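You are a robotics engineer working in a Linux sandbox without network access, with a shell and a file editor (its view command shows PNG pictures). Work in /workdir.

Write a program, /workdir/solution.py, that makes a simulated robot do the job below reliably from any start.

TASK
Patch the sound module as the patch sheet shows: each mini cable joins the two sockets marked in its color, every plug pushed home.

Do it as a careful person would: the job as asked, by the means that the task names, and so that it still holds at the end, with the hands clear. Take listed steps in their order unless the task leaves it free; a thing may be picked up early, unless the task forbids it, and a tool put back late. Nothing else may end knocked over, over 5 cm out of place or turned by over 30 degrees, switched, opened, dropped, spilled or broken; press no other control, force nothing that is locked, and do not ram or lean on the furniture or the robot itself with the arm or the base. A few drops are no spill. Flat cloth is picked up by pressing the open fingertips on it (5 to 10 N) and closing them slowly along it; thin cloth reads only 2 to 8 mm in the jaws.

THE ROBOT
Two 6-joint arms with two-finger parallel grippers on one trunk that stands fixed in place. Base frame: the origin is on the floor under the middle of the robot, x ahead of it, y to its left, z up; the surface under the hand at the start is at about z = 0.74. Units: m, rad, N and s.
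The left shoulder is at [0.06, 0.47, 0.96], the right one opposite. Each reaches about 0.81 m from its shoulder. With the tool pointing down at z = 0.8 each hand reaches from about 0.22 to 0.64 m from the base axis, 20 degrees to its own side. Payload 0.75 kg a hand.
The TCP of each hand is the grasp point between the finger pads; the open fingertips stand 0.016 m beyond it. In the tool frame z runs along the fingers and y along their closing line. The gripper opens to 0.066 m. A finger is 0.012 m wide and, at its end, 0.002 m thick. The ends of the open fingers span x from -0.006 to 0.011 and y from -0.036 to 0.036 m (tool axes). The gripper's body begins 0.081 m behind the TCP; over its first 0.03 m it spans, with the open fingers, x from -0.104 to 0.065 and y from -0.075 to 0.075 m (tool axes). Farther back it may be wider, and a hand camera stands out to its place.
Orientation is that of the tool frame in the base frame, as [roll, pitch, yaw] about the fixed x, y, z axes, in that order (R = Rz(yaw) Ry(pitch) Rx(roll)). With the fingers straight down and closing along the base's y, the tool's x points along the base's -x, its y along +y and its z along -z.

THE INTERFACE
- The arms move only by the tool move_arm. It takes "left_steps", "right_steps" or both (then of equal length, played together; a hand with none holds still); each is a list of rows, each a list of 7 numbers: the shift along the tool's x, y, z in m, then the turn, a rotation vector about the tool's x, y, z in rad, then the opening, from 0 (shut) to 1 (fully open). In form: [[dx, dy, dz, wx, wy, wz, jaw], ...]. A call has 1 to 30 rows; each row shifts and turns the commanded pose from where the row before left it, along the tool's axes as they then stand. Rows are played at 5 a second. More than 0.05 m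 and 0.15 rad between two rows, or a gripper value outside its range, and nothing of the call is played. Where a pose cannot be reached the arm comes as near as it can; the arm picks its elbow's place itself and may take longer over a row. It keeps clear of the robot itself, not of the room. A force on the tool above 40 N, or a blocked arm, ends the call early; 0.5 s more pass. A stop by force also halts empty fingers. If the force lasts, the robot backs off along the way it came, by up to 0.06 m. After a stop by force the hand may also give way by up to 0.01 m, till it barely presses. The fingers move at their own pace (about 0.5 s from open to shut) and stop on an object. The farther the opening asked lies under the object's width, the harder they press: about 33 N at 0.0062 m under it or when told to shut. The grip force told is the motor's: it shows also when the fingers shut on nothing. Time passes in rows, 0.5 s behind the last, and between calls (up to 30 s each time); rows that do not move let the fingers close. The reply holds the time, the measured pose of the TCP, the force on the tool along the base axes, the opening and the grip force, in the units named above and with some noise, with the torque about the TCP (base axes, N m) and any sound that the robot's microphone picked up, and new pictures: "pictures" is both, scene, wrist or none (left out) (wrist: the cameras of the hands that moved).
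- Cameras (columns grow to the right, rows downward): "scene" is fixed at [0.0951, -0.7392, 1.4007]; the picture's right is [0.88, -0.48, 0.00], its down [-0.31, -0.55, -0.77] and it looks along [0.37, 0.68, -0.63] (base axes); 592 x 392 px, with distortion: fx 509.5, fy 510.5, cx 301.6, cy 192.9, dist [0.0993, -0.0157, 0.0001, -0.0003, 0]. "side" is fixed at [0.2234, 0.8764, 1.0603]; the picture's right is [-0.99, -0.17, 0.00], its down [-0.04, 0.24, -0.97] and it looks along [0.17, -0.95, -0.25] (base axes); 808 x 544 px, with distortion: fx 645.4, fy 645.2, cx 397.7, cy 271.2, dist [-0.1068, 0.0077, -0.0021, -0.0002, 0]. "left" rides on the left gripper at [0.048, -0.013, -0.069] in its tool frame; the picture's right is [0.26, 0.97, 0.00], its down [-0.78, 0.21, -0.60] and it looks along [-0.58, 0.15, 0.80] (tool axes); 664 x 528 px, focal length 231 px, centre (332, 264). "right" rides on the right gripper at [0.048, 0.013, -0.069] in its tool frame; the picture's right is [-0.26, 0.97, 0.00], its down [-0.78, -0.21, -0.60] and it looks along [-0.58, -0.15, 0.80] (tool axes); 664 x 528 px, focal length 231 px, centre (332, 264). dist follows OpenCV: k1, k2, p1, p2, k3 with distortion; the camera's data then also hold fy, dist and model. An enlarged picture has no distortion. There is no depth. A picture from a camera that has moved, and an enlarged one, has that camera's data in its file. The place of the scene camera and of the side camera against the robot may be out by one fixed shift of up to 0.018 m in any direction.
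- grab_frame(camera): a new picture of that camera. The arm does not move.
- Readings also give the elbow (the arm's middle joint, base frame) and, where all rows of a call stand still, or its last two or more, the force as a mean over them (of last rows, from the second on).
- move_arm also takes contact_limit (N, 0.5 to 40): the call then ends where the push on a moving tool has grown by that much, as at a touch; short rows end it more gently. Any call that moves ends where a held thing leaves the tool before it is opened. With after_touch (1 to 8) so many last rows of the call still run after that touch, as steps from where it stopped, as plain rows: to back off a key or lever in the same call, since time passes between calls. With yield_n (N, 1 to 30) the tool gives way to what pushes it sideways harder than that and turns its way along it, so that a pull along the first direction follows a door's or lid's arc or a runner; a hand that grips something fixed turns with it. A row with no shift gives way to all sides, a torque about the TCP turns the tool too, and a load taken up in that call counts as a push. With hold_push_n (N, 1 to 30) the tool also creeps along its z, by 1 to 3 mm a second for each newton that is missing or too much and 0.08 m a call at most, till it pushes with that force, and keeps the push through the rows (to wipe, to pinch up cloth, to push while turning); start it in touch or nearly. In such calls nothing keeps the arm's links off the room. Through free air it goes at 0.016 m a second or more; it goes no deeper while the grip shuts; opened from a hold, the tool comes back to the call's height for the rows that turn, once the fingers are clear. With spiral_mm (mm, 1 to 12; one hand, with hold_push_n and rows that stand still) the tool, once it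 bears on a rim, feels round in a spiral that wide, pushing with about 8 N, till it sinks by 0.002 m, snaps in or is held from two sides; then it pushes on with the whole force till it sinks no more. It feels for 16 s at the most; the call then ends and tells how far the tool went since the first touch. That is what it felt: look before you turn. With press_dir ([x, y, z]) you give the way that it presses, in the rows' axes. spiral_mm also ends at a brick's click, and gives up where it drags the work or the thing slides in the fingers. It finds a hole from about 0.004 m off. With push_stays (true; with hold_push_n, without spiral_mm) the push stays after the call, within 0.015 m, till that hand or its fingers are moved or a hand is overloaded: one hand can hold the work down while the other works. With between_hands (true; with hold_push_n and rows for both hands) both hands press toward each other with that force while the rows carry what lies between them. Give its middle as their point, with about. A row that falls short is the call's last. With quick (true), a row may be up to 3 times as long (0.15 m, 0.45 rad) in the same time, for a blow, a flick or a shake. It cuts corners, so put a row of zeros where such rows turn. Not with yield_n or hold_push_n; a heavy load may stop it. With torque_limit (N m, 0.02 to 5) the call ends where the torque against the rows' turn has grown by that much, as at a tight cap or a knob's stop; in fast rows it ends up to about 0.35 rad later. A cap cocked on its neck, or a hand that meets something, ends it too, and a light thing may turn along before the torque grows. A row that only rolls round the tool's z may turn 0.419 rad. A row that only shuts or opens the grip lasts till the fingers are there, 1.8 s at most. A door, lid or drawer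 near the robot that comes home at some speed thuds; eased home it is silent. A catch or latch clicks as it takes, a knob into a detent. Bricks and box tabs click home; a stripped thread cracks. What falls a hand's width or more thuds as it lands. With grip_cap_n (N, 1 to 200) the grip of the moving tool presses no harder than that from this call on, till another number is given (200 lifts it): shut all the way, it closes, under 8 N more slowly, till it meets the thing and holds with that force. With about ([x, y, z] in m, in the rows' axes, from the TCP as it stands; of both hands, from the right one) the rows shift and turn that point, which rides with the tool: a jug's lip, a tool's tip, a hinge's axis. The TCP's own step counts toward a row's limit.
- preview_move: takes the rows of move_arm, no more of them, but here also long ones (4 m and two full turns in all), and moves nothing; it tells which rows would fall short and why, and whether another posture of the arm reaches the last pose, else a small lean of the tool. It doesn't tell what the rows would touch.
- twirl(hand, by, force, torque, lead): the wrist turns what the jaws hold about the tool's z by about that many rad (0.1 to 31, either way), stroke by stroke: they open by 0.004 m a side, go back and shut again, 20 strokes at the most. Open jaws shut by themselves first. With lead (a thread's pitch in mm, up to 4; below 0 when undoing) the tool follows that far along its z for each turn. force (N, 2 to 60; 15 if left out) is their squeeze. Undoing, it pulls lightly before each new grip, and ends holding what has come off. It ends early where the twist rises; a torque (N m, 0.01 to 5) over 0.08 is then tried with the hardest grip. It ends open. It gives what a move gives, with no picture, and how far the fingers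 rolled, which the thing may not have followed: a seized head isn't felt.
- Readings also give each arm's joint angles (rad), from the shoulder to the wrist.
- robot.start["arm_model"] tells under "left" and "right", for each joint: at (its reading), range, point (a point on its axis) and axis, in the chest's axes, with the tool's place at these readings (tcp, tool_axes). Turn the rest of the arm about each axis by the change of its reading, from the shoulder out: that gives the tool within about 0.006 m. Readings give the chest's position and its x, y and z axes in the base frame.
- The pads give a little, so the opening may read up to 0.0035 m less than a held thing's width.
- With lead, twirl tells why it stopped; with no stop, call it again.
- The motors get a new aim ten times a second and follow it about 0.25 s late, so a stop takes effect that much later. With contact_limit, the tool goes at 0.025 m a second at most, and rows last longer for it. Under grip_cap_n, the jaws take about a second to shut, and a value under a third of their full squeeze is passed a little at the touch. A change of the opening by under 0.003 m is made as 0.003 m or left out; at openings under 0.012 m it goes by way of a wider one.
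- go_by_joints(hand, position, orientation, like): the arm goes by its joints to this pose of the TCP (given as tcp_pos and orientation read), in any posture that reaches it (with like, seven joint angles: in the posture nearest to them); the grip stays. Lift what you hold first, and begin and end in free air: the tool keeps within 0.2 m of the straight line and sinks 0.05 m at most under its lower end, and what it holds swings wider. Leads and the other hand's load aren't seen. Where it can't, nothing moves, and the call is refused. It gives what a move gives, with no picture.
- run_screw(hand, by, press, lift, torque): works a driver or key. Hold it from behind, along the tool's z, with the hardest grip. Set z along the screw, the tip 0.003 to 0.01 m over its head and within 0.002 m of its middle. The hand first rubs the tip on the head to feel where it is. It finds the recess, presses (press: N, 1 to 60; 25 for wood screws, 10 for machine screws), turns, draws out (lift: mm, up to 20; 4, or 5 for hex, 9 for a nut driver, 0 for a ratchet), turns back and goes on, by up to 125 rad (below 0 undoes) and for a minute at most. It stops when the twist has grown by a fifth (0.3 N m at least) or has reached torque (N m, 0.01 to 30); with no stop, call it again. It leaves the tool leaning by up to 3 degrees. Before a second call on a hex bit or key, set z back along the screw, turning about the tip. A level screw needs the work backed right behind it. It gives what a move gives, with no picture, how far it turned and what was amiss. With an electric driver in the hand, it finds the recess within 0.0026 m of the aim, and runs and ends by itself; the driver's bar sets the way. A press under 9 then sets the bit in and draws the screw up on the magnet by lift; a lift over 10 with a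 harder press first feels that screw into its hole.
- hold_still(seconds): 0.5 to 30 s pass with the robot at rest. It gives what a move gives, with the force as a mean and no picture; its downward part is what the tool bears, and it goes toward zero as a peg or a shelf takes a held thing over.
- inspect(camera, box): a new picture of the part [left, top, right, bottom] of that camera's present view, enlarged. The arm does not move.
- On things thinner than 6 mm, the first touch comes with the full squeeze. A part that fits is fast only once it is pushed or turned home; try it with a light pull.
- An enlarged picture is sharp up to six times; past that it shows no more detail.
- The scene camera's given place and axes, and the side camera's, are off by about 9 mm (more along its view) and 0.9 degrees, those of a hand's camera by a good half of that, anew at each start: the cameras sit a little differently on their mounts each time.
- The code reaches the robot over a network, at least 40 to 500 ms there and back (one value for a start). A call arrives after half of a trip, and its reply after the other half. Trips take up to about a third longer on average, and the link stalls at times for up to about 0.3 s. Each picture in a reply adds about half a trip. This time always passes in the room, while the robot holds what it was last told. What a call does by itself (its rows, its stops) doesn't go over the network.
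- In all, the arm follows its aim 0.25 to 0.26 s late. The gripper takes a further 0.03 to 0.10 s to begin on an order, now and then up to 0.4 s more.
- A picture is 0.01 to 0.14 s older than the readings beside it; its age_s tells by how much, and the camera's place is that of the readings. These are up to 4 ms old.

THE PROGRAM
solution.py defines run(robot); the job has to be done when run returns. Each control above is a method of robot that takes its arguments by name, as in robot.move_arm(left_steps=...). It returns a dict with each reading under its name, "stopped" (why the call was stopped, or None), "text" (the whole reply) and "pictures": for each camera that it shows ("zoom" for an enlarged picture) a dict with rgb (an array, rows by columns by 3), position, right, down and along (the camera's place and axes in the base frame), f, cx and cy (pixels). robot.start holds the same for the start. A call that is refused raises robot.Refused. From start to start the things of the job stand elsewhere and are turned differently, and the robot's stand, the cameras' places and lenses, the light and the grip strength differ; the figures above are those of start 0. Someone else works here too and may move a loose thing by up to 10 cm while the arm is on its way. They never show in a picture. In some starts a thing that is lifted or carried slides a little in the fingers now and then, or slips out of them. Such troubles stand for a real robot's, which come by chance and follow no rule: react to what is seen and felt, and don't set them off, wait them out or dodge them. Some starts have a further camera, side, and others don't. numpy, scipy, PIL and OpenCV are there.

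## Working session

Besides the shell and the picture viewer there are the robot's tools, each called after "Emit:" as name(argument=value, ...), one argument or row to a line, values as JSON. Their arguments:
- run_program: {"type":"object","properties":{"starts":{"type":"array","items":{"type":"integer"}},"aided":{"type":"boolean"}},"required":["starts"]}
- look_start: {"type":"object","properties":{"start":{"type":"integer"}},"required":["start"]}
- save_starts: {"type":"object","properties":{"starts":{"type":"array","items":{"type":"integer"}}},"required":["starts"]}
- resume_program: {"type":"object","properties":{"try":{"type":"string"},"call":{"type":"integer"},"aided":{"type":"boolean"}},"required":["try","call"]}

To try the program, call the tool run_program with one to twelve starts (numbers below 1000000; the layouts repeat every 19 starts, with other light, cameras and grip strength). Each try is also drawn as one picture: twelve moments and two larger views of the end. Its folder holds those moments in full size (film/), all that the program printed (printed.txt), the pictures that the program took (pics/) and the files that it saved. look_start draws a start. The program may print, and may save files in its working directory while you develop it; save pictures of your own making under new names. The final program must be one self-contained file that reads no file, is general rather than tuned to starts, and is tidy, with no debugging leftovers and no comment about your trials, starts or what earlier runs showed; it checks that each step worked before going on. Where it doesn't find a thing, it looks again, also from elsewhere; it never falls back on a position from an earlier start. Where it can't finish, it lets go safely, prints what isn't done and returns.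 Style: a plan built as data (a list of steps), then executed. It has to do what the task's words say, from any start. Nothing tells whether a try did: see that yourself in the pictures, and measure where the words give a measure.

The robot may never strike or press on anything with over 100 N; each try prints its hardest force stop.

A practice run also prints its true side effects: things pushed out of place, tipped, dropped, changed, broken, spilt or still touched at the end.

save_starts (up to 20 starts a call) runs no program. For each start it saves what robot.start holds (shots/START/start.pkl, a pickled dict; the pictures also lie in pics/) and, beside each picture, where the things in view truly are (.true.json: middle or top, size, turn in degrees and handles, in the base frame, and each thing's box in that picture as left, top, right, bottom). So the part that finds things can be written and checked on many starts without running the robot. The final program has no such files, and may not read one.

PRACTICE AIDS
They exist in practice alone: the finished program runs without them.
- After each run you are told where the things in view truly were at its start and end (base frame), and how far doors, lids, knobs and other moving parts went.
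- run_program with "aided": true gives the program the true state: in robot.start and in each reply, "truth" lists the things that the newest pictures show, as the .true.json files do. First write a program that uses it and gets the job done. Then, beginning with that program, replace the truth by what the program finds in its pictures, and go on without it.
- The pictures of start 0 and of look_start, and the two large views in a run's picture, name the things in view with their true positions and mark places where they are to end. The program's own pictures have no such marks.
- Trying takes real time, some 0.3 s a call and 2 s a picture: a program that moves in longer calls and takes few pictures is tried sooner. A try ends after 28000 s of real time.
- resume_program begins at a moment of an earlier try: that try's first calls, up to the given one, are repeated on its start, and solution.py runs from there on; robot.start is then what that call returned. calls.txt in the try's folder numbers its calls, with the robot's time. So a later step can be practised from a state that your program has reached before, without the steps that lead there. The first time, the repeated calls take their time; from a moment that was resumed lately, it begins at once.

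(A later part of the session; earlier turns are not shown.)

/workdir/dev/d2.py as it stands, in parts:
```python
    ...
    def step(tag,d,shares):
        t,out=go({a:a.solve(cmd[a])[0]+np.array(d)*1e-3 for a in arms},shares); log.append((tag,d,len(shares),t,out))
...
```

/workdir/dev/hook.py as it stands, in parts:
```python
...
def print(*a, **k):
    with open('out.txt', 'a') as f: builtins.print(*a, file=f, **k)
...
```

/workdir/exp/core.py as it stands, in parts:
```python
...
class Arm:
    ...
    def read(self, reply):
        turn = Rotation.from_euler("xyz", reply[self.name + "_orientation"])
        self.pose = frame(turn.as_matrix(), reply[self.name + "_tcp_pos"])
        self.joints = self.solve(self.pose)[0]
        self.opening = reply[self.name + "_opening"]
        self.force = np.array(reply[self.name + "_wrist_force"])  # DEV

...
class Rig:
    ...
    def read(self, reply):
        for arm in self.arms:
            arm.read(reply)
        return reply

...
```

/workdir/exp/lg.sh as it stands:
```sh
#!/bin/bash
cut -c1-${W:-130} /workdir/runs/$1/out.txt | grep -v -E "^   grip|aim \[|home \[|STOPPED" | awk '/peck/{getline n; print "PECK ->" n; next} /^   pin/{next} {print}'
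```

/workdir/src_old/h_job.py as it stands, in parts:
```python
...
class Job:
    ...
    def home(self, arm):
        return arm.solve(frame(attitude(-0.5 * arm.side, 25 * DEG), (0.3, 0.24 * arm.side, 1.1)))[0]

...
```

```bash
cd /workdir && for s in 0 1; do echo == $s; exp/lg.sh 026_start$s; done
```

```text
== 0
[8 t=8 cpu=3] pick green
   pick [5.86, inf, 4.04, inf] left [0.473 0.232 0.743] 90.0 0.028
   touch 2.8 0.7564 [-11.5   6.   11.3]
   shut 0.0095 [ 6.2 -2.8 -2.5]
[23 t=27 cpu=3] take_hanging right
   approach -10 20 0.033 [ 1.28  0.1   1.59 -0.77  0.91  0.65] [0.4   0.02  0.973] [ 0. -0. -1.]
   approach 10 -20 0.034 [ 0.75  0.37  0.97  0.31  1.23 -0.18] [ 0.447 -0.01   1.031] [ 0.02 -0.25 -0.97]
   shut 0.0097 [-0.2 -0.6  0.8]
[39 t=46 cpu=4] take_hanging left
   stretched [ 0.004 -0.001  0.246] 0.0106 [-0.9  0.7  3.2] [2.8 4.7 0.6]
   approach 30 -20 0.031 [-1.29  0.46  1.17  0.86  1.22 -0.89] [ 0.407 -0.024  0.974] [ 0. -0. -1.]
   shut 0.0094 [-1.8  5.4 -0.1]
[53 t=67 cpu=5] hover
   hover 3.88 0.025
[54 t=73 cpu=5] enter ('left', (1, 1), 48)
   panel [-4.   2.9 -0.8] 250 0.77
    try [-0.1  0.5  0. ]
PECK ->   pin [-0.  -0.4 -3.2] [-0.2 -4. ] 152 0.5 [-3.1  0.5  4.5]
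[65 t=81 cpu=6] enter ('right', (1, 2), 48)
   panel [ 6. -8.  0.] 285 0.85
    try [-0.5 -0.1  0. ]
PECK ->   pin [-0.7  2.1  0.4] [-1.9 -0.6] 155 0.81 [-3.9 -5.3  7.8]
      eased
    try [-0.5 -0.1  0. ]
PECK ->   pin [-1.8 -0.5 -2.7] [-5.8 -0.5] 151 0.78 [0.8 0.7 4.9]
      eased
[84 t=96 cpu=7] push_home ('left', (1, 1), 48)
   HEARD 86 heard: snap
   push 30 True [-5.5  3.8  3.8]
[88 t=102 cpu=7] push_home ('right', (1, 2), 48)
   push 30 False [-6.9 -5.5  1.8]
[93 t=107 cpu=8] pick yellow
   pick [0.4, inf, 0.39, inf] left [0.368 0.379 0.745] 48.0 0.028
   touch 4.1 0.756 [-10.8   0.7  12.6]
   shut 0.0094 [ 0.6 -0.5 -2.8]
[108 t=127 cpu=8] take_hanging right
   approach -10 20 0.033 [ 1.28  0.1   1.59 -0.77  0.91  0.65] [0.4   0.02  0.973] [ 0. -0. -1.]
   approach -30 -10 0.038 [ 1.05  0.09  1.74 -0.79  0.61  1.32] [ 0.441 -0.031  0.972] [ 0.05  0.07 -1.  ]
yellow: the right hand does not get round the yellow plug
[129 t=152 cpu=9] recover yellow
[132 t=153 cpu=10] recover yellow
[135 t=154 cpu=10] recover yellow
[138 t=155 cpu=10] take_hanging right
   approach -40 0 0.07 [ 1.51  0.29  1.79 -1.49  1.16  2.01] [0.4   0.02  0.973] [ 0. -0. -1.]
   approach -40 10 0.048 [ 1.25  0.39  1.58 -1.5   1.09  1.79] [ 0.472 -0.017  1.003] [ 0.01  0.06 -1.  ]
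   not seen 0.025
yellow: the right hand does not get round the yellow plug
[160 t=175 cpu=11] recover yellow
[163 t=176 cpu=11] recover yellow
[166 t=178 cpu=11] recover yellow
[169 t=179 cpu=11] take_hanging right
   approach -30 -20 0.033 [ 1.12 -0.03  1.74 -0.51  0.64  1.13] [0.4   0.02  0.973] [ 0. -0. -1.]
   approach 40 -10 0.042 [ 0.53  0.48  1.12  0.89  1.33 -1.08] [ 0.428 -0.009  0.981] [-0.09  0.04 -1.  ]
yellow: the right hand cannot go straight there
[188 t=196 cpu=12] recover yellow
[191 t=197 cpu=12] recover yellow
[194 t=198 cpu=12] recover yellow
[197 t=199 cpu=13] take_hanging right
   approach 20 -10 0.073 [ 0.56  0.05  2.13  1.82  0.8  -2.  ] [0.4   0.02  0.973] [ 0. -0. -1.]
   approach 50 -10 0.074 [ 0.49  0.49  1.43  1.39  1.32 -1.7 ] [0.395 0.013 0.999] [-0.    0.01 -1.  ]
   shut 0.0085 [-5.3 -3.5 -0.2]
[209 t=214 cpu=13] take_hanging right
   stretched [ 0.006 -0.004  0.229] 0.0004 [-0.5 -0.8 -0.5] [-0.2  0.4  0.3]
   approach 70 30 0.052 [ 0.6   0.39  1.35  0.97  1.13 -2.13] [0.406 0.017 0.963] [ 0. -0. -1.]
   shut 0.0086 [-1.5 -2.3 -0.1]
[227 t=236 cpu=14] take_hanging left
   stretched [0.011 0.004 0.251] 0.0104 [ 0.2 -0.7  3. ] [-3.6 -4.1 -6. ]
   approach 0 20 0.035 [-0.79  0.17  1.62 -0.64  0.62  0.39] [ 0.412 -0.019  0.968] [ 0. -0. -1.]
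   shut 0.0095 [-2.8  4.1 -0.1]
[241 t=255 cpu=15] hover
   hover 2.82 0.101
[243 t=263 cpu=15] enter ('left', (1, 0), 48)
   panel [-2.4  1.3  0.9] 286 0.69
    try [-0.2  0.5  0. ]
PECK ->   pin [-0.3  1.5 -3.6] [-1.3 -0.5] 236 0.64 [-0.4  0.4  4.9]
[254 t=271 cpu=16] enter ('right', (1, 3), 48)
   panel [ 6.4 -7.7 -0.2] 307 0.87
    try [-0.5  0.   0. ]
PECK ->   pin [-0.9 -0.1 -2.9] [-0.8 -0.5] 148 0.76 [-0.3 -1.   3.5]
      eased
[265 t=280 cpu=17] push_home ('left', (1, 0), 48)
   HEARD 267 heard: snap
   push 30 True [-3.2  4.   7.3]
[269 t=286 cpu=17] push_home ('right', (1, 3), 48)
   HEARD 271 heard: snap
   push 30 True [-5.2 -6.1  2.4]
[273 t=292 cpu=18] pick red
   pick [inf, 0.35, inf, 0.4] right [ 0.288 -0.32   0.747] 48.0 0.028
   touch 0.2 0.7601 [-11.3  -6.7  23. ]
   shut 0.0094 [ 4.1  1.9 -2.9]
[294 t=322 cpu=19] take_hanging left
   approach -10 20 0.033 [-0.65  0.1   1.58 -0.77  0.91  0.65] [ 0.4   -0.02   0.973] [ 0. -0. -1.]
   approach -10 10 0.044 [-0.69  0.06  1.71 -0.82  0.7   0.76] [0.406 0.012 0.998] [-0.03 -0.12 -0.99]
   shut 0.0092 [-3.1  3.7 -0.7]
[306 t=338 cpu=19] take_hanging right
   stretched [ 0.011 -0.     0.24 ] 0.0103 [1.5 2.2 5.1] [ 1.1 -1.4 -3.8]
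   approach 10 -20 0.035 [ 0.71  0.23  1.52  0.78  0.8  -0.65] [0.41 0.02 0.97] [ 0. -0. -1.]
   shut 0.0072 [-5.2 -5.2  0. ]
[320 t=358 cpu=20] hover
   hover 2.86 0.069
[321 t=365 cpu=20] enter ('left', (0, 3), 48)
   panel [-2.  12.9 -6.9] 314 0.82
    try [-0.5  0.1  0. ]
PECK ->   pin [-0.3  0.   0.2] [-1.1  1.2] 233 0.71 [-1.5  0.1  5.5]
      eased
    try [-0.5  0.1  0. ]
PECK ->   pin [-1.7  1.  -2.4] [-6.6  2.1] 235 0.72 [-1.  -0.3  5.6]
      eased
[346 t=384 cpu=22] enter ('right', (2, 4), 48)
red: the panel was not seen
[348 t=384 cpu=23] recover red
[350 t=386 cpu=23] finish
[350 t=386 cpu=23] lay_down
Not done: the red cable is not patched.
Not done: the purple cable is not patched.
Not done: the blue cable is not patched.
Not done: the orange cable is not patched.
== 1
[8 t=9 cpu=2] pick green
   pick [5.17, 15.1, 1.54, 10.5] left [0.333 0.117 0.736] 56.0 0.028
   touch 0.0 0.7483 [-11.3  17.9  19.9]
   shut 0.0092 [ 4.7 -4.7 -3. ]
[23 t=29 cpu=3] take_hanging right
   approach -10 20 0.033 [ 1.45 -0.04  1.76 -0.81  0.91  0.71] [0.313 0.02  0.973] [ 0. -0. -1.]
   approach 0 -10 0.04 [ 0.85  0.05  1.66  0.54  0.69 -0.32] [0.357 0.013 0.996] [-0.13  0.06 -0.99]
   shut 0.0095 [3.  3.2 0.1]
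[40 t=51 cpu=4] take_hanging left
   stretched [0.003 0.001 0.241] 0.0102 [0.3 0.8 1.9] [ 1.5  1.  -1.6]
   approach -10 20 0.034 [-0.82  0.09  1.72 -0.83  0.79  0.72] [ 0.319 -0.021  0.972] [ 0. -0. -1.]
   shut 0.0078 [-2.5  2.1  0. ]
[54 t=70 cpu=5] hover
   hover 3.4 0.026
[55 t=77 cpu=5] enter ('left', (1, 1), 48)
   panel [-11.   -4.  -10.3] 264 0.79
green: the green plug has shifted in the left hand
[58 t=78 cpu=5] recover green
[63 t=82 cpu=5] take_hanging left
   stretched [ 0.008 -0.005  0.241] 0.0082 [ 1.  -0.8  3.2] [-2.4 -3.  -1.3]
   approach -20 20 0.035 [-0.76  0.19  1.58 -0.88  0.98  0.89] [ 0.321 -0.023  0.971] [ 0. -0. -1.]
   shut 0.0095 [-2.2  3.2  0.3]
[81 t=104 cpu=6] hover
   hover 3.52 0.022
[82 t=110 cpu=6] enter ('left', (1, 1), 48)
   panel [ -8.4  -2.  -12. ] 277 0.79
    try [-0.   0.5  0. ]
PECK ->   pin [ 0.3 -0.1 -2.6] [-1.   0.1] 177 0.57 [0.3 2.5 3.2]
      eased
[93 t=118 cpu=7] enter ('right', (1, 2), 48)
   panel [  0.7   0.5 -10.6] 322 0.88
    try [-0.5 -0.   0. ]
PECK ->   pin [ 1.5 -1.2 -1.7] [ 2.3 -0.9] 120 0.72 [-2.6 -2.5  6.3]
      eased
    try [-0.5 -0.   0. ]
PECK ->   pin [ 0.2  0.1 -1.5] [-5.3 -2.7] 130 0.79 [-3.3 -3.8  8.2]
      eased
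    try [-1.8 -0.1  0. ]
PECK ->   pin [-1.5 -0.4 -4. ] [-6.5 -0.8] 144 0.83 [-0.4 -0.8  4.8]
[136 t=150 cpu=10] push_home ('left', (1, 1), 48)
   HEARD 138 heard: snap
   push 30 True [-2.6  3.   1.4]
[140 t=156 cpu=10] push_home ('right', (1, 2), 48)
   HEARD 142 heard: snap
   push 30 True [-6.2 -6.8  3.1]
[144 t=161 cpu=11] pick yellow
   pick [0.37, inf, 0.39, inf] left [0.299 0.3   0.741] 48.0 0.028
   touch 4.9 0.7495 [-2.5  3.3 12.2]
   shut 0.0099 [ 4.8 -2.  -2.5]
[159 t=182 cpu=11] take_hanging right
   approach -10 20 0.033 [ 1.45 -0.04  1.76 -0.81  0.91  0.71] [0.313 0.02  0.973] [ 0. -0. -1.]
   approach -30 -10 0.039 [ 1.19 -0.08  1.87 -0.57  0.61  1.16] [ 0.332 -0.015  0.98 ] [-0.07  0.09 -0.99]
   shut 0.0092 [-1.3 -3.1 -0.1]
[172 t=201 cpu=12] hover
   hover 2.36 0.041
[173 t=207 cpu=12] enter ('left', (1, 0), 48)
   panel [ -3.  -15.9   6.8] 346 0.83
yellow: the yellow plug has shifted in the left hand
[176 t=209 cpu=13] recover yellow
[180 t=211 cpu=13] take_hanging left
   stretched [ 0.007 -0.004  0.239] 0.0105 [ 0.9 -1.5  5. ] [ 0.9  1.3 -2.7]
   approach 0 -30 0.049 [-1.35  0.06  1.8   0.94  0.69 -0.59] [ 0.32  -0.025  0.972] [ 0. -0. -1.]
   shut 0.0095 [-0.7  4.2  0. ]
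[198 t=233 cpu=14] hover
   hover 2.74 0.04
[199 t=240 cpu=14] enter ('left', (1, 0), 48)
   panel [ -5.7 -16.5   5.9] 328 0.82
    try [-0.5  0.2  0. ]
PECK ->   pin [-1.1  1.  -1.1] [0.1 1.1] 107 0.59 [-0.5 -0.1  3.9]
      eased
[210 t=247 cpu=15] enter ('right', (1, 3), 48)
   panel [ 3.  -1.7 -8.9] 296 0.85
    try [-0.5 -0.   0. ]
PECK ->   pin [-0.7  0.1 -4.6] [-0.9 -0.7] 158 0.8 [ 0.  -0.4  7.6]
[219 t=254 cpu=15] push_home ('left', (1, 0), 48)
   HEARD 221 heard: snap
   push 30 True [-8.2 11.8  5.4]
[223 t=259 cpu=16] push_home ('right', (1, 3), 48)
   HEARD 225 heard: snap
   push 30 True [-6.2 -5.   3.7]
[227 t=264 cpu=16] pick red
   pick [inf, 1.46, inf, 4.56] right [ 0.399 -0.346  0.742] 48.0 0.024
   touch 0.3 0.758 [-13.9  -5.4  23.1]
   shut 0.0095 [ 4.5  0.  -3.7]
[242 t=285 cpu=16] take_hanging left
   approach -10 20 0.033 [-0.74 -0.04  1.76 -0.81  0.91  0.71] [ 0.313 -0.02   0.973] [ 0. -0. -1.]
   approach -20 10 0.038 [-0.75 -0.07  1.97 -0.99  0.64  1.27] [0.342 0.024 0.969] [ 0.17 -0.09 -0.98]
   shut 0.0095 [-2.8  1.7  0.7]
[255 t=303 cpu=17] take_hanging right
   stretched [ 0.011 -0.006  0.244] 0.0105 [0.6 0.5 5.6] [ 0.8 -0.1 -5. ]
   approach 10 -20 0.036 [ 0.81  0.08  1.72  0.83  0.79 -0.72] [0.323 0.018 0.973] [ 0. -0. -1.]
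   shut 0.0095 [1.6 0.3 2.3]
[269 t=322 cpu=18] hover
   hover 3.68 0.055
[270 t=329 cpu=18] enter ('left', (0, 3), 48)
red: the panel was not seen
[272 t=329 cpu=19] recover red
[276 t=332 cpu=19] hover
   hover 3.69 0.053
[277 t=333 cpu=19] enter ('left', (0, 3), 48)
   panel [11.7 -9.2 13.1] 275 0.75
    try [-0.4  0.3  0. ]
PECK ->   pin [ 0.7  0.  -1.5] [0.6 1.2] 149 0.55 [-0.1  5.5  4.1]
      eased
[292 t=344 cpu=21] enter ('right', (2, 4), 48)
   panel [16.3  4.6  3. ] 162 0.48
    try [-0.3 -0.4  0. ]
PECK ->   pin [ 0.5  0.2 -1.3] [-0.4  2.4] 103 0.47 [-1.2  0.   6.5]
      eased
[303 t=352 cpu=21] push_home ('left', (0, 3), 48)
   HEARD 305 heard: snap
   push 30 True [ 1.3 -4.3  0.8]
[307 t=358 cpu=22] push_home ('right', (2, 4), 48)
   HEARD 309 heard: snap
   push 30 True [-8.  -6.1  1.5]
[311 t=363 cpu=22] pick purple
   pick [0.41, inf, 0.68, 6.22] left [0.261 0.192 0.736] 48.0 0.028
   touch 0.2 0.7481 [-7.5 11.9 21.8]
   shut 0.0095 [ 2.  -3.1 -2.5]
[326 t=385 cpu=23] take_hanging right
   approach -10 20 0.033 [ 1.45 -0.04  1.76 -0.81  0.91  0.71] [0.313 0.02  0.973] [ 0. -0. -1.]
   approach 0 -10 0.043 [ 0.83 -0.04  1.78  0.6   0.72 -0.38] [ 0.327 -0.012  0.989] [-0.17  0.04 -0.98]
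   shut 0.0095 [2.7 3.7 0.5]
[343 t=407 cpu=23] take_hanging left
   stretched [0.008 0.004 0.241] 0.0105 [ 0.1 -0.6  3.4] [-1.1 -3.1 -2.8]
   approach -10 20 0.036 [-0.81  0.08  1.74 -0.85  0.78  0.75] [ 0.321 -0.016  0.966] [ 0. -0. -1.]
   shut 0.0099 [ 1.1 -0.2  0.5]
[359 t=428 cpu=24] hover
   hover 2.54 0.12
[360 t=433 cpu=24] enter ('left', (0, 1), 48)
   panel [  2.  -18.   13.2] 322 0.73
    try [-0.5  0.2  0. ]
PECK ->   pin [ 0.3 -1.1  0.6] [ 3.6 -0.2] 213 0.57 [-1.   2.6  7.3]
      eased
    try [-0.5  0.2  0. ]
PECK ->   pin [-0.6  3.2 -4.1] [ 1.6 -1. ] 218 0.59 [-1.3  4.1  7.5]
[387 t=454 cpu=27] enter ('right', (1, 4), 48)
   panel [17.1  3.8  2.3] 273 0.71
    try [-0.3 -0.4  0. ]
PECK ->   pin [ 0.6  0.7 -1.3] [-1.6  0. ] 165 0.49 [-1.7  0.1  4.8]
      eased
[402 t=466 cpu=28] push_home ('left', (0, 1), 48)
   push 30 False [ 1.3  2.5 26.5]
   push 37 False [ 1.8  1.1 25.9]
purple: the purple plug did not go home
[409 t=471 cpu=29] recover purple
[411 t=473 cpu=29] recover purple
[413 t=474 cpu=29] recover purple
[415 t=476 cpu=29] finish
[415 t=476 cpu=29] lay_down
Not done: the purple cable is not patched.
Not done: the blue cable is not patched.
Not done: the orange cable is not patched.
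```

```bash
cd /workdir && cat exp/t10.py; sed -n '/^\[360/,/^\[409/p' runs/026_start1/out.txt | cut -c1-150; ls runs/026_start1/pics | tail -50 | tr '\n' ' '
```

```text
from dv import *
ims=[]
for arg in sys.argv[2:]:
    run,ns=arg.split(':'); S=shots(run)
    for n,e,f in S:
        if str(n) in ns.split(','):
            a,p=seen(e,f); im=cv2.imread(f); text(im,f'{run[-6:]} {n} {a.name}'); ims.append(im)
k=int(sys.argv[1]); mont(ims,k,1860//k)
[360 t=433 cpu=24] enter ('left', (0, 1), 48)
   panel [  2.  -18.   13.2] 322 0.73
   grip 0.95 [  0.4  -0.8 -41.9] [60.4 16.1]
   pin [-3.9  7.4 18.3] [-7.6 12.3] 212 0.61 [-1.4  5.   1.8]
   grip 0.92 [ -1.    2.4 -41.5] [51.7 14.3]
   pin [10.6  6.9  9. ] [ 4.1 -0.8] 196 0.6 [ 0.3 -1.5  0.8]
   grip 0.92 [  0.1   0.  -42. ] [57.  15.2]
   pin [-2.2 -5.  14. ] [-0.9 -0.3] 246 0.69 [ 0.  -2.2 -3.1]
   grip 0.92 [ -0.8   1.7 -41.6] [52.9 14. ]
   pin [1.1 3.1 5.2] [ 2.3 -0.3] 212 0.58 [ 0.  -1.1  2.2]
    try [-0.5  0.2  0. ]
      aim [-1.3 -4.4] 5.2 [  0.   13.   -0.   36.3 -12.1 -12. ]
   grip 1.0 [ -0.2   0.6 -42.1] [54.5 14.5]
   pin [ 0.4 -1.7  6.6] [ 2.9 -0.6] 218 0.59 [-1.3  2.6  1.3]
      aim [-0.6  0. ] 5.8 [ 0.  10.   0.  -4.8 -3.5  4.7]
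      peck [-0.6 13.2 -0.3 13.7 -0.1 -4.6] [ 0.6 32.7  0.3 -9.7 -4.6  0.6]
   grip 0.97 [ -0.2   0.6 -42.5] [52.4 13.2]
   pin [ 0.3 -1.1  0.6] [ 3.6 -0.2] 213 0.57 [-1.   2.6  7.3]
      eased
   grip 0.92 [ -0.4   0.8 -42.4] [53.3 11.8]
   pin [ 2.2 -1.4  0.2] [ 4.6 -0.8] 212 0.57 [-0.1  2.3  9.8]
    try [-0.5  0.2  0. ]
      aim [-2.6  1.5] -5.1 [  0.   -8.9  -0.  -37.6 -15.8  28.6]
   grip 1.0 [ -0.6   1.3 -42. ] [54.1 11.7]
   pin [ 1.9 -6.5 15.7] [ 4.2 -2.7] 234 0.67 [ 0.3 -3.2 -2.1]
      aim [-1.9  2.6] 10.3 [  0.   17.8   0.  -44.5 -10.7  29.2]
   grip 1.0 [ -0.4   0.8 -42. ] [56.  11.8]
   pin [-1.2 -3.3 11.2] [ 2.3 -2.8] 237 0.68 [ 1.7 -4.2 -3.3]
      aim [1.1 0.4] 11.2 [ 0.  21.5 -0.   3.8  6.9 -6.1]
   grip 0.95 [ -0.4   0.8 -42. ] [55.6 11.6]
   pin [-0.2 -2.1 12.4] [ 2.1 -3. ] 226 0.66 [ 0.9 -2.3 -3. ]
      aim [ 0.2 -1. ] 12.4 [ 0.  23.8  0.  12.7  0.1 -6.6]
   grip 0.97 [ -0.3   0.5 -42. ] [56.9 11.6]
   pin [-0.2 -4.5 14.8] [ 1.6 -3.4] 221 0.64 [ 1.1 -5.1 -3.2]
      aim [0.2 0.8] 14.3 [ 0.  24.9 -0.  -7.4  1.8  2.8]
   grip 0.95 [ -0.3   0.5 -42. ] [57.  11.7]
   pin [ 0.3 -2.2 14.5] [ 1.3 -2.8] 217 0.63 [ 2.  -3.1 -2.4]
      aim [-0.3 -1.4] 14.5 [ 0.  27.  -0.  13.7 -2.6 -5.6]
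      peck [-1.9 34.7  0.1  8.4  7.2 -5.1] [  1.9  24.9  -0.1 -10.9  -3.6   7.6]
   grip 0.95 [ -1.2   2.6 -41.5] [48.8  3.7]
   pin [-0.6  3.2 -4.1] [ 1.6 -1. ] 218 0.59 [-1.3  4.1  7.5]
[387 t=454 cpu=27] enter ('right', (1, 4), 48)
   panel [17.1  3.8  2.3] 273 0.71
   grip 0.94 [  0.7   0.5 -36.5] [41.6 -1. ]
   pin [ 1.4  0.8 29.6] [0.8 1.9] 171 0.52 [-3.1 -1.2  0.9]
   grip 0.94 [  0.7   0.7 -37.1] [38.6 -2.1]
   pin [ 0.5  2.3 10.9] [0.8 1.9] 180 0.53 [-1.9 -2.3  1.2]
    try [-0.3 -0.4  0. ]
      aim [ 2.9 -1.3] 10.6 [  0.   23.9   0.   11.8 -14.4   7.8]
   grip 0.97 [  0.5  -0.9 -36.7] [45.7 -0.3]
   pin [ 2.3 -0.1  8.8] [-0.5  0.2] 183 0.54 [-2.3 -2.   1.8]
      aim [0.5 0.8] 8.8 [ 0.  21.7  0.  11.6  1.2 -7.8]
   grip 0.97 [  0.7  -0.1 -36.1] [46.1 -0.3]
   pin [2.2 1.6 8.6] [-0.8  0.2] 182 0.54 [-2.4 -1.1  1.9]
      aim [ 0.5 -0.9] 7.9 [ 0.  17.8 -0.  -4.5 -5.1  7.3]
   grip 0.95 [  0.8   0.3 -36.2] [43.7 -0.7]
   pin [3.1 1.  9.3] [-0.6  0.1] 190 0.56 [-1.3 -0.5  2. ]
      aim [-0.2 -0.2] 9.0 [ 0.  20.2  0.  -3.4 -0.2  2.1]
      peck [ 0.2 25.9 -2.7 14.  -1.2 -9.1] [ -0.2  30.1   2.7 -18.   -3.8  13.1]
   grip 0.89 [  0.7   0.6 -37.1] [38.5 -2. ]
   pin [ 0.6  0.7 -1.3] [-1.6  0. ] 165 0.49 [-1.7  0.1  4.8]
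      eased
   grip 0.95 [  0.8   1.1 -37.3] [35.  -2.3]
   pin [ 0.3  0.2 -6.5] [-1.3  0.3] 155 0.45 [1.2 2.5 3.8]
[402 t=466 cpu=28] push_home ('left', (0, 1), 48)
   grip 0.97 [ -1.2   2.3 -41.6] [50.   3.5]
   pin [-0.1  2.9 -4.6] [ 1.9 -1.3] 213 0.58 [-0.7  2.1  7.2]
   push 30 False [ 1.3  2.5 26.5]
   grip 0.97 [ -0.7   1.  -41.3] [54.8  7.3]
   pin [ 0.3 -0.6 -8.6] [ 1.9 -4.1] 218 0.59 [ 1.3  2.5 26.5]
   push 37 False [ 1.8  1.1 25.9]
   grip 0.97 [ -0.7   0.9 -41.3] [54.8  7.5]
   pin [ 0.3 -0.7 -8.8] [ 1.9 -4.1] 208 0.56 [ 1.8  1.1 25.9]
purple: the purple plug did not go home
[409 t=471 cpu=29] recover purple
401_zoom.json 401_zoom.png 403_zoom.json 403_zoom.png 406_zoom.json 406_zoom.png 408_zoom.json 408_zoom.png 410_zoom.json 410_zoom.png 412_zoom.json 412_zoom.png 414_zoom.json 414_zoom.png 416_zoom.json 416_zoom.png 418_zoom.json 418_zoom.png 420_zoom.json 420_zoom.png 422_zoom.json 422_zoom.png 424_zoom.json 424_zoom.png 426_zoom.json 426_zoom.png 428_zoom.json 428_zoom.png 429_zoom.json 429_zoom.png 431_zoom.json 431_zoom.png 434_zoom.json 434_zoom.png 436_zoom.json 436_zoom.png 438_zoom.json 438_zoom.png 440_zoom.json 440_zoom.png 442_zoom.json 442_zoom.png 444_zoom.json 444_zoom.png 445_zoom.json 445_zoom.png 447_zoom.json 447_zoom.png 449_zoom.json 449_zoom.png 
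```

```bash
cd /workdir && sed -n '/^\[108/,/^\[241/p' runs/026_start0/out.txt | cut -c1-150; cat exp/dv.py; cat runs/026_start0/calls.txt | sed -n 108,135p | cut -c1-120
```

```text
[108 t=127 cpu=8] take_hanging right
   approach -10 20 0.033 [ 1.28  0.1   1.59 -0.77  0.91  0.65] [0.4   0.02  0.973] [ 0. -0. -1.]
   approach -30 -10 0.038 [ 1.05  0.09  1.74 -0.79  0.61  1.32] [ 0.441 -0.031  0.972] [ 0.05  0.07 -1.  ]
   home [-56.3   5.   49.7] 5.0 [-0.03  0.05 -1.  ] [3.2 5.7 0.9]
   home [-22.6  -1.   12.7] 10.5 [-0.14  0.04 -0.99] [-3.2 -4.6 -0.7]
   home [ 5.7  3.3 -4.9] 7.8 [-0.27  0.01 -0.96] [-3.5 -5.7 -1.7]
   home [-15.6   0.5  -6.3] 1.6 [-0.3  -0.01 -0.96] [-4.4 -5.3 -0.9]
   home [-5.1  4.4 -3.6] 4.0 [-0.18 -0.05 -0.98] [-4.8 -5.3 -2.1]
   home [14.4  9.   6.5] 12.0 [-0.07  0.01 -1.  ] [-4.9 -7.1 -3.2]
   home [19.3 14.3 20.9] 8.5 [ 0.09  0.02 -1.  ] [4.4 6.5 0.2]
   home [ 8.6 13.1  2.7] 2.7 [ 0.06 -0.02 -1.  ] [ 4.1  6.1 -0.6]
yellow: the right hand does not get round the yellow plug
[129 t=152 cpu=9] recover yellow
   grip 0.97 [  2.5  -8.  -32.9] [54.9 -1. ]
[132 t=153 cpu=10] recover yellow
   grip 0.97 [  2.6  -8.4 -32.8] [55.8 -1.2]
[135 t=154 cpu=10] recover yellow
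   grip 0.97 [  2.6  -8.5 -32.8] [55.6 -1.3]
[138 t=155 cpu=10] take_hanging right
   approach -40 0 0.07 [ 1.51  0.29  1.79 -1.49  1.16  2.01] [0.4   0.02  0.973] [ 0. -0. -1.]
   approach -40 10 0.048 [ 1.25  0.39  1.58 -1.5   1.09  1.79] [ 0.472 -0.017  1.003] [ 0.01  0.06 -1.  ]
   home [-56.2   8.1  17.9] 4.2 [-0.08  0.05 -1.  ] [-1.8 -4.7 -0.3]
   home [-14.   -0.6   3. ] 7.3 [-0.13  0.05 -0.99] [-2.1 -5.3 -0.7]
   home [10.5 -0.3  6.2] 10.4 [-0.31  0.08 -0.95] [-2.7 -6.3 -0.4]
   home [0.5 1.6 4.9] 14.7 [-0.53  0.07 -0.84] [-0.9 -1.7 -2.7]
   not seen 0.025
   home [8.5 2.6 5.2] 3.7 [-0.59  0.09 -0.8 ] [-2.9 -6.5 -1.6]
   home [-6.   0.8  3.8] 13.0 [-0.71  0.1  -0.7 ] [4.3 7.3 1.2]
   home [12.4  0.2 -0.7] 2.1 [-0.73  0.14 -0.67] [-4.4 -8.9 -2.7]
   home [1.9 3.  7.5] 3.6 [-0.66  0.12 -0.74] [ 1.   2.  -1.6]
yellow: the right hand does not get round the yellow plug
[160 t=175 cpu=11] recover yellow
   grip 0.93 [  2.4  -7.1 -32.9] [53.2 -0.2]
[163 t=176 cpu=11] recover yellow
   grip 0.93 [  2.4  -7.2 -32.9] [53.5 -0.4]
[166 t=178 cpu=11] recover yellow
   grip 0.93 [  2.5  -7.5 -33. ] [53.2 -0.4]
[169 t=179 cpu=11] take_hanging right
   approach -30 -20 0.033 [ 1.12 -0.03  1.74 -0.51  0.64  1.13] [0.4   0.02  0.973] [ 0. -0. -1.]
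   approach 40 -10 0.042 [ 0.53  0.48  1.12  0.89  1.33 -1.08] [ 0.428 -0.009  0.981] [-0.09  0.04 -1.  ]
   home [-53.8  26.5  33.1] 2.7 [-0.05  0.08 -1.  ] [-6.6 -4.  -1.3]
   home [-20.4  -1.5  18.3] 1.6 [-0.05  0.01 -1.  ] [7.4 5.8 0.2]
   home [-5.7 -2.4  3.1] 9.6 [-0.05 -0.12 -0.99] [-5.  -4.3 -1. ]
   home [-14.7   2.1  -5. ] 0.6 [-0.08 -0.12 -0.99] [-7.3 -6.9 -2.3]
   home [-12.6   1.9  -5.1] 2.7 [-0.07 -0.09 -0.99] [-7.6 -6.1 -1.7]
   home [-10.4   2.1  -4.6] 1.4 [-0.1  -0.11 -0.99] [-7.5 -7.6 -2.3]
   home [-5.9  0.5 -4.3] 4.9 [-0.1  -0.05 -0.99] [-7.4 -7.5 -3.4]
   home [-5.9 -0.1 -4.5] 2.1 [-0.1  -0.1  -0.99] [-8.3 -7.9 -3.2]
yellow: the right hand cannot go straight there
[188 t=196 cpu=12] recover yellow
   grip 0.93 [  2.4  -7.8 -32.6] [55.8 -1.4]
[191 t=197 cpu=12] recover yellow
   grip 0.93 [  2.4  -7.9 -32.7] [55.7 -1.4]
[194 t=198 cpu=12] recover yellow
   grip 0.93 [  2.4  -7.7 -32.6] [55.5 -1.3]
[197 t=199 cpu=13] take_hanging right
   approach 20 -10 0.073 [ 0.56  0.05  2.13  1.82  0.8  -2.  ] [0.4   0.02  0.973] [ 0. -0. -1.]
   approach 50 -10 0.074 [ 0.49  0.49  1.43  1.39  1.32 -1.7 ] [0.395 0.013 0.999] [-0.    0.01 -1.  ]
   home [-68.    6.4  20.5] 5.0 [ 0.01  0.1  -1.  ] [-5.4 -2.8  0. ]
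   home [-17.3  -1.3   3.8] 2.2 [ 0.01  0.05 -1.  ] [-5.8 -4.9  0. ]
   home [ 1.5 -1.2  0.5] 0.9 [ 0.02 -0.01 -1.  ] [-5.4 -3.8  0.3]
   shut 0.0085 [-5.3 -3.5 -0.2]
   grip 0.79 [  0.6   0.1 -21.3] [74.7 -4.4]
[209 t=214 cpu=13] take_hanging right
   STOPPED 211 stopped in row 4 (right hand): the held thing left the tool; the commanded pose is now the measured one
   stretched [ 0.006 -0.004  0.229] 0.0004 [-0.5 -0.8 -0.5] [-0.2  0.4  0.3]
   approach 70 30 0.052 [ 0.6   0.39  1.35  0.97  1.13 -2.13] [0.406 0.017 0.963] [ 0. -0. -1.]
   home [-47.2  12.2  28.5] 0.1 [ 0.02  0.02 -1.  ] [-0.5 -0.5 -2.2]
   home [-18.2  -0.3  20.8] 15.6 [ 0.11 -0.2  -0.97] [0.9 1.4 3. ]
   home [ 2.4 -0.  -0.2] 14.9 [ 0.01 -0.01 -1.  ] [-4.2 -4.8 -0.3]
   home [-3.2 -1.1 -2.6] 4.0 [ 0.05 -0.06 -1.  ] [-5.9 -4.1 -2.5]
   home [ 0.5  0.3 -2. ] 5.8 [ 0.06 -0.08 -0.99] [-0.7 -2.  -2.2]
   shut 0.0086 [-1.5 -2.3 -0.1]
   grip 0.42 [  1.8   6.5 -32.6] [10.3  0.1]
[227 t=236 cpu=14] take_hanging left
   stretched [0.011 0.004 0.251] 0.0104 [ 0.2 -0.7  3. ] [-3.6 -4.1 -6. ]
   approach 0 20 0.035 [-0.79  0.17  1.62 -0.64  0.62  0.39] [ 0.412 -0.019  0.968] [ 0. -0. -1.]
   home [-29.8 -15.4  45. ] 17.4 [-0.04  0.3  -0.95] [ 4.9 -4.1  0.9]
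   home [-15.4  -0.6  12.3] 1.2 [-0.04  0.29 -0.96] [-4.5  5.4 -2.4]
   home [1.  1.7 2.2] 0.2 [-0.04  0.3  -0.95] [-1.5  3.   0.7]
   shut 0.0095 [-2.8  4.1 -0.1]
   grip 0.91 [ -1.2   2.4 -35.4] [47.7  9.2]
[241 t=255 cpu=15] hover
import sys; sys.path.insert(0,'/workdir/exp')
from core import *; import json,glob,pickle,time
np.set_printoptions(precision=4, suppress=True, linewidth=170)
def data(f):
    d=json.load(open(f[:-4]+'.json')); d['rgb']=cv2.imread(f)[:,:,::-1].copy(); return d
def load(f): return Picture(data(f))
def pics(run): return [f for f in sorted(glob.glob(f'/workdir/runs/{run}/pics/*.png')) if '/000_' not in f]
def dots(im,U,col=(0,255,0),r=1):
    for u in np.reshape(U,(-1,2)):
        if abs(u).max()<3000: cv2.circle(im,tuple(np.round(u*8).astype(int)),int(8*r),col,-1,cv2.LINE_AA,3)
def mont(ims,n,w,name='a'):
    ims=[cv2.resize(a,(w,int(w*a.shape[0]/a.shape[1])),interpolation=cv2.INTER_AREA if w<a.shape[1] else cv2.INTER_CUBIC) for a in ims]
    h=max(a.shape[0] for a in ims); ims=[np.pad(a,((0,h-a.shape[0]),(0,0),(0,0))) for a in ims]
    while len(ims)%n: ims.append(ims[0]*0)
    cv2.imwrite(f'/workdir/v/{name}.png',np.vstack([np.hstack(ims[i:i+n]) for i in range(0,len(ims),n)]))
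def text(im,t,y=18,s=0.7): cv2.putText(im,str(t),(4,y),0,s,(0,0,0),4); cv2.putText(im,str(t),(4,y),0,s,(0,255,255),1)
def log(run):
    out=[]; f=open(f'/workdir/runs/{run}/log.pkl','rb')
    while True:
        try: out.append(pickle.load(f))
        except EOFError: return {e['n']:e for e in out}
def drawplug(im,p,plug,col=(0,255,0),r=1.5):
    dots(im,p.pixel(plug_outline(plug)[0]),col,r); dots(im,p.pixel(plug[:3,3]),(255,255,0),2)
class O: pass
def shots(run):
    """(n, entry, file) for each picture call of a run"""
    L=log(run); own=[e for n,e in sorted(L.items()) if e['name'] in('inspect','grab_frame')]; F=pics(run)
    return [(e['n'],e,f) for e,f in zip(own[::-1],F[::-1])][::-1]
def seen(e,f):
    a=O(); vars(a).update([a for a in e['arms'] if a['name']==e['kw']['camera']][0]); p=load(f); p.pose=a.pose@a.mount
    if a.grip: g=O(); vars(g).update(a.grip); a.grip=g
    for sign in [-a.side] if a.grip else [-1,1]: p.hide(carry(inverse(a.mount),finger_corners(a.opening,sign)))
    return a,p
def ang(g): return np.degrees(np.arctan2(g[:2,2],g[2,2])).round(1)
def shots(run):
    L=log(run); own=[e for n,e in sorted(L.items()) if e['name'] in('inspect','grab_frame')]; F=[f for f in pics(run)]
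    return [(e['n'],e,f) for e,f in zip(own[::-1],F[::-1])][::-1]
108 127.5 s inspect
109 131.7 s move_arm
110 135.7 s move_arm
111 137.8 s hold_still
112 138.0 s inspect
113 140.2 s move_arm
114 140.3 s inspect
115 141.9 s move_arm
116 142.0 s inspect
117 143.6 s move_arm
118 143.7 s inspect
119 145.1 s move_arm
120 145.2 s inspect
121 146.2 s move_arm
122 146.3 s inspect
123 147.2 s move_arm
124 147.3 s inspect
125 148.9 s move_arm
126 149.1 s inspect
127 150.4 s move_arm
128 150.6 s inspect
129 151.7 s move_arm
130 152.6 s move_arm
131 152.7 s inspect
132 153.8 s move_arm
133 153.9 s inspect
134 154.9 s move_arm
135 155.0 s inspect
```

```bash
cd /workdir/exp && python3 t10.py 4 026_start0:112,114,116,118,120,122,124,126,128,146,148,150
```

```text
(no output)
```

View /workdir/v/a.png

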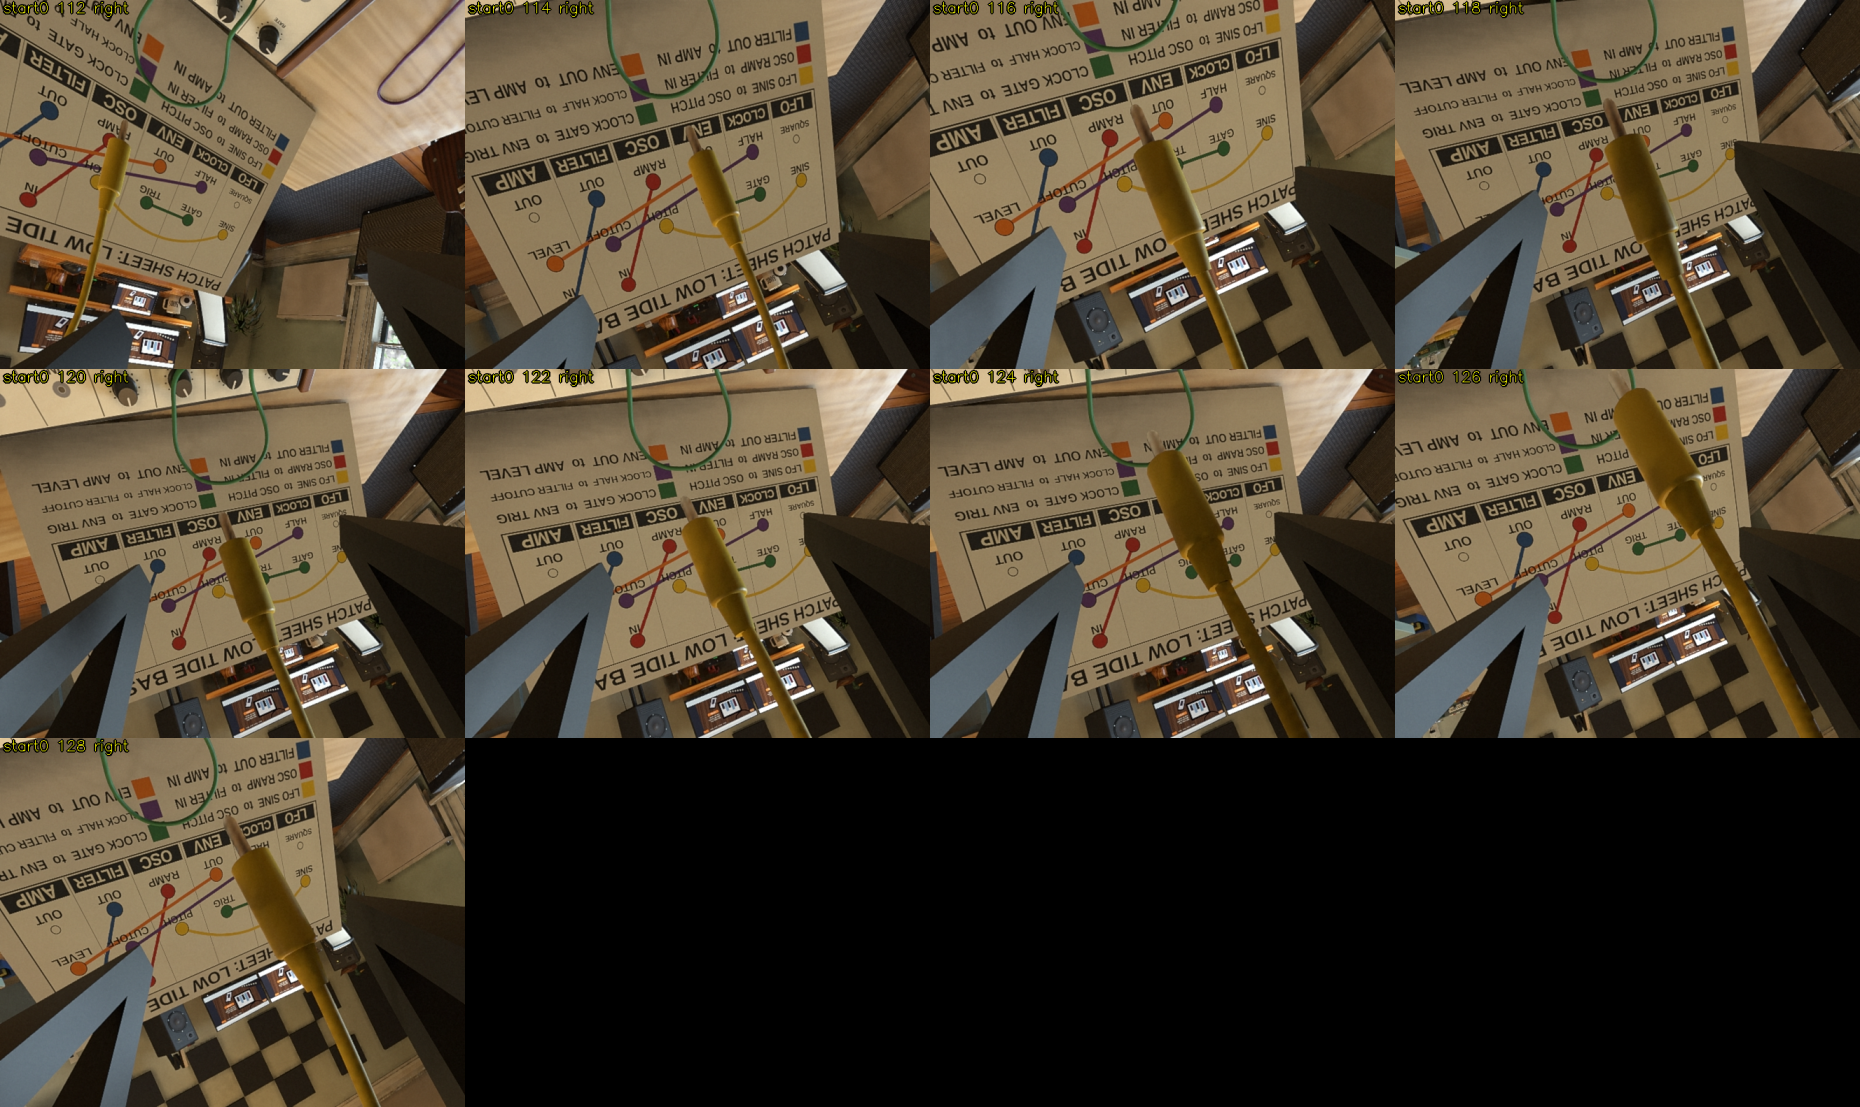

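```bash
cd /workdir && cat > exp/gs.py <<'E'
import sys,re,glob
for run in sys.argv[1:]:
  for d in sorted(glob.glob(f'/workdir/runs/{run}_start*')):
    L=open(d+'/out.txt').read().split('\n'); step=''; app=home=''; nh=0; st=False
    for i,l in enumerate(L):
        if l.startswith('['): step=l.split(']')[0][1:].split()[0]+' '+' '.join(l.split(']')[1].split()[:2]); nh=0; st=False
        if 'stretched' in l: st=True
        if l.startswith('   approach'): app=' '.join(l.split()[1:4])
        if l.startswith('   home'): home=re.sub(r'\s+',' ',l[8:]).split('] [')[0]; nh+=1
        if l.startswith('   shut') and 'take' in step:
            g=[x for x in L[i+1:i+3] if 'grip' in x]
            print(d[-10:],step.replace('take_hanging','')[:10].ljust(10),'S' if st else 'F',app.ljust(14),nh,home.ljust(46),l.split()[1],re.sub(r'\s+',' ',g[0][8:]) if g else '')
E
python3 exp/gs.py 025 026
```

```text
025_start1 21         F -10 30 0.048   4 [ 0.3 1.7 -1.6] 2.1 [-0.14 -0.02 -0.99] False [-1.7 -6.2 -2.4] 0.0088 0.57 [ 2.1 3.7 -33.3] [35.8 4. ]
025_start1 38         S 40 20 0.035    3 [ 0.7 -2.9 -2. ] 4.2 [-0.17 -0.04 -0.98] False [-0.1 -0.8 2.5] 0.0095 0.81 [ -1.2 2. -29.1] [44.9 1.9]
025_start1 69         S 0 30 0.055     3 [-1.4 -1.3 -0.4] 2.3 [-0.35 -0.06 -0.94] False [-2.4 -4.4 -0.5] 0.0095 0.72 [ 0. -4.8 -32.7] [55.7 1.5]
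025_start1 151        S 10 30 0.048    4 [ 0.3 0.9 -0.2] 1.4 [-0.22 -0.06 -0.97] False [-3.7 3.6 -0.4] 0.0095 1.0 [ -0.8 1.2 -33.4] [48.5 7.3]
025_start1 239        F 0 -20 0.042    4 [-1.7 0.4 -1.6] 2.3 [-0.01 0.01 -1. ] False [1.8 1.6 1.1] 0.0095 0.74 [ 0.7 -0.5 -30. ] [53.2 6. ]
025_start1 254        S 40 20 0.035    3 [ 0.4 1.5 -0.8] 4.8 [ 0.25 0.17 -0.95] False [-0.8 5.3 0.5] 0.0075 0.77 [ -2.5 4.7 -33.5] [61.7 0.9]
025_start2 21         F -30 -20 0.036  4 [ 0.9 2.1 -2.5] 2.0 [ 0.02 -0.03 -1. ] False [-2.8 -4.7 -1.2] 0.0076 0.88 [ 2. 3.6 -33.8] [47.4 2.8]
025_start2 36         S 40 20 0.041    3 [-0.6 -1.8 -2.4] 2.5 [-0.19 -0.09 -0.98] False [-3.4 5.1 -2.3] 0.0099 0.72 [ -1.8 1.2 -31.1] [48.8 -9.8]
025_start2 69         S 0 30 0.053     3 [-2. -2.1 1.5] 0.3 [-0.19 -0.09 -0.98] False [-1.3 -6.2 -2.5] 0.0091 0.75 [ 1.9 2. -35.3] [37.2 3.3]
025_start2 151        F -10 30 0.048   3 [-1.3 -0.9 0.5] 3.8 [-0.08 -0.09 -0.99] False [-1.9 -5.6 -0.4] 0.0087 0.81 [ 1.8 2.6 -32.4] [50.3 7.7]
025_start2 177        F 50 10 0.033    4 [1.1 2. 0.7] 5.9 [ 0.21 -0.09 -0.97] False [-3.5 -5.1 -1.7] 0.0095 0.94 [ 0.6 0.1 -34.8] [45.8 1.4]
025_start3 23         F -30 -20 0.047  3 [-0.2 -0. -1.3] 0.0 [-0.17 0.13 -0.98] False [-3.6 -5.4 -1.2] 0.0083 0.83 [ 1.7 3.7 -34.3] [46.5 -4. ]
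025_start3 37         S -20 20 0.039   3 [-2.1 -0.8 -1.4] 0.8 [ 0.22 0.07 -0.97] False [-5.3 5. -1.5] 0.0091 0.87 [ -1.1 1.6 -31.1] [52.3 2.9]
025_start3 103        F 0 -20 0.038    3 [-0.7 -0.3 0.2] 0.1 [-0.04 -0.05 -1. ] False [-4.1 -4.7 -1.7] 0.0096 0.97 [ 0.9 1.8 -33.9] [47.1 -9.3]
026_start0 23  right  F 10 -20 0.034   5 [ 1. -1.3 -1.4] 3.2 [ 0.15 -0.16 -0.98         0.0097 0.82 [ 0.3 -0.2 -31.3] [50.6 -4.2]
026_start0 39  left   S 30 -20 0.031   3 [ 0.9 2.3 -1.7] 6.9 [ 0.26 -0.08 -0.96         0.0094 0.82 [ -1.7 0.1 -32.1] [49.1 -9.8]
026_start0 197  right F 50 -10 0.074   3 [ 1.5 -1.2 0.5] 0.9 [ 0.02 -0.01 -1.           0.0085 0.79 [ 0.6 0.1 -21.3] [74.7 -4.4]
026_start0 209  right S 70 30 0.052    5 [ 0.5 0.3 -2. ] 5.8 [ 0.06 -0.08 -0.99         0.0086 0.42 [ 1.8 6.5 -32.6] [10.3 0.1]
026_start0 227  left  S 0 20 0.035     3 [1. 1.7 2.2] 0.2 [-0.04 0.3 -0.95              0.0095 0.91 [ -1.2 2.4 -35.4] [47.7 9.2]
026_start0 294  left  F -10 10 0.044   3 [ 1.9 0.7 -2.1] 4.9 [-0.07 -0.05 -1.           0.0092 0.94 [ -1.4 2.4 -32.2] [54.7 8.4]
026_start0 306  right S 10 -20 0.035   3 [ 1.8 0.2 -1.4] 2.0 [ 0.09 -0.22 -0.97         0.0072 0.91 [ 2.5 4.8 -35.3] [56.1 -1.1]
026_start1 23  right  F 0 -10 0.04     5 [-1.3 0.6 3.5] 0.8 [-0.07 0.07 -0.99           0.0095 0.89 [ 0.7 -0.2 -39.1] [42.4 -0.2]
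026_start1 40  left   S -10 20 0.034   3 [-0. -0.1 -2.1] 3.9 [ 0.45 0.1 -0.89           0.0078 0 [ 0. 0.4 -28.7] [89.9 88.3]
026_start1 63  left   S -20 20 0.035   5 [0.4 0.9 1.5] 2.2 [ 0.13 0.07 -0.99            0.0095 0.97 [ -0.9 2.4 -36.9] [44.3 10.3]
026_start1 159  right F -30 -10 0.039  3 [-0.7 1.2 -0.6] 3.9 [-0.14 0.07 -0.99          0.0092 0.69 [ 0.5 0.3 -32.5] [48.9 0.5]
026_start1 180  left  S 0 -30 0.049    5 [ 1.5 -0.6 -3.4] 0.9 [ 0.35 0.07 -0.93         0.0095 0.78 [ -1.4 1. -29.9] [ 49.3 -10.1]
026_start1 242  left  F -20 10 0.038   3 [ 1.3 1.6 -1.5] 0.8 [ 0.13 0.03 -0.99          0.0095 1.0 [ -1.2 2.9 -31. ] [46.5 8.3]
026_start1 255  right S 10 -20 0.036   3 [ 0.2 -0. -2.5] 1.4 [ 0.03 -0.2 -0.98          0.0095 0.97 [ 0.4 -0.1 -30.5] [49.5 -5.3]
026_start1 326  right F 0 -10 0.043    5 [-1.6 -4.2 2.3] 4.6 [-0.08 0.05 -1.            0.0095 0.84 [ 0.4 -1.2 -37.2] [45.3 -0.4]
026_start1 343  left  S -10 20 0.036   4 [-0.5 3. 2.9] 3.5 [ 0.38 -0.15 -0.91           0.0099 0 [ 0.5 -2.3 -23.1] [63.9 11. ]
026_start2 23  right  F -10 -10 0.041  5 [ 0.8 1.9 -0.7] 3.8 [ 0. 0.1 -1.               0.0091 0.8 [ 1.3 1.4 -33.7] [43.5 -2.1]
026_start2 40  left   S -10 20 0.035   3 [ 1.3 -0.2 -1.3] 4.4 [ 0.24 0.01 -0.97         0.0072 0.9 [ -2. 3.8 -35.9] [54.4 2. ]
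026_start3 27  right  F 0 -20 0.04     3 [ 0.6 -0.4 1. ] 1.3 [ 0.09 -0.07 -0.99         0.0086 0.97 [ 1. 0.9 -38.5] [48.7 -7.3]
026_start3 43  left   S -20 20 0.033   4 [-0.2 -0. 0.4] 3.8 [-0.23 -0.14 -0.96          0.0096 0.97 [ -0.3 0.3 -33.9] [43. 5.9]
026_start3 101  right F 0 -20 0.05     3 [ 1. 1.8 -1.3] 5.2 [-0.08 -0. -1.              0.0078 0.71 [ 2.1 2.8 -34.1] [46.2 0.9]
026_start3 113  left  S 0 20 0.034     3 [ 1.7 2.2 -1.1] 4.1 [ 0.33 0.29 -0.9           0.008 0.94 [ -1.7 3.1 -39.4] [61.2 5.5]
026_start3 135  left  S -50 -30 0.05   3 [-0.3 0.5 -0.5] 0.0 [ 0.17 0.29 -0.94          0.0097 0.86 [ -0.8 -0.1 -31.8] [49.6 -6.8]
```

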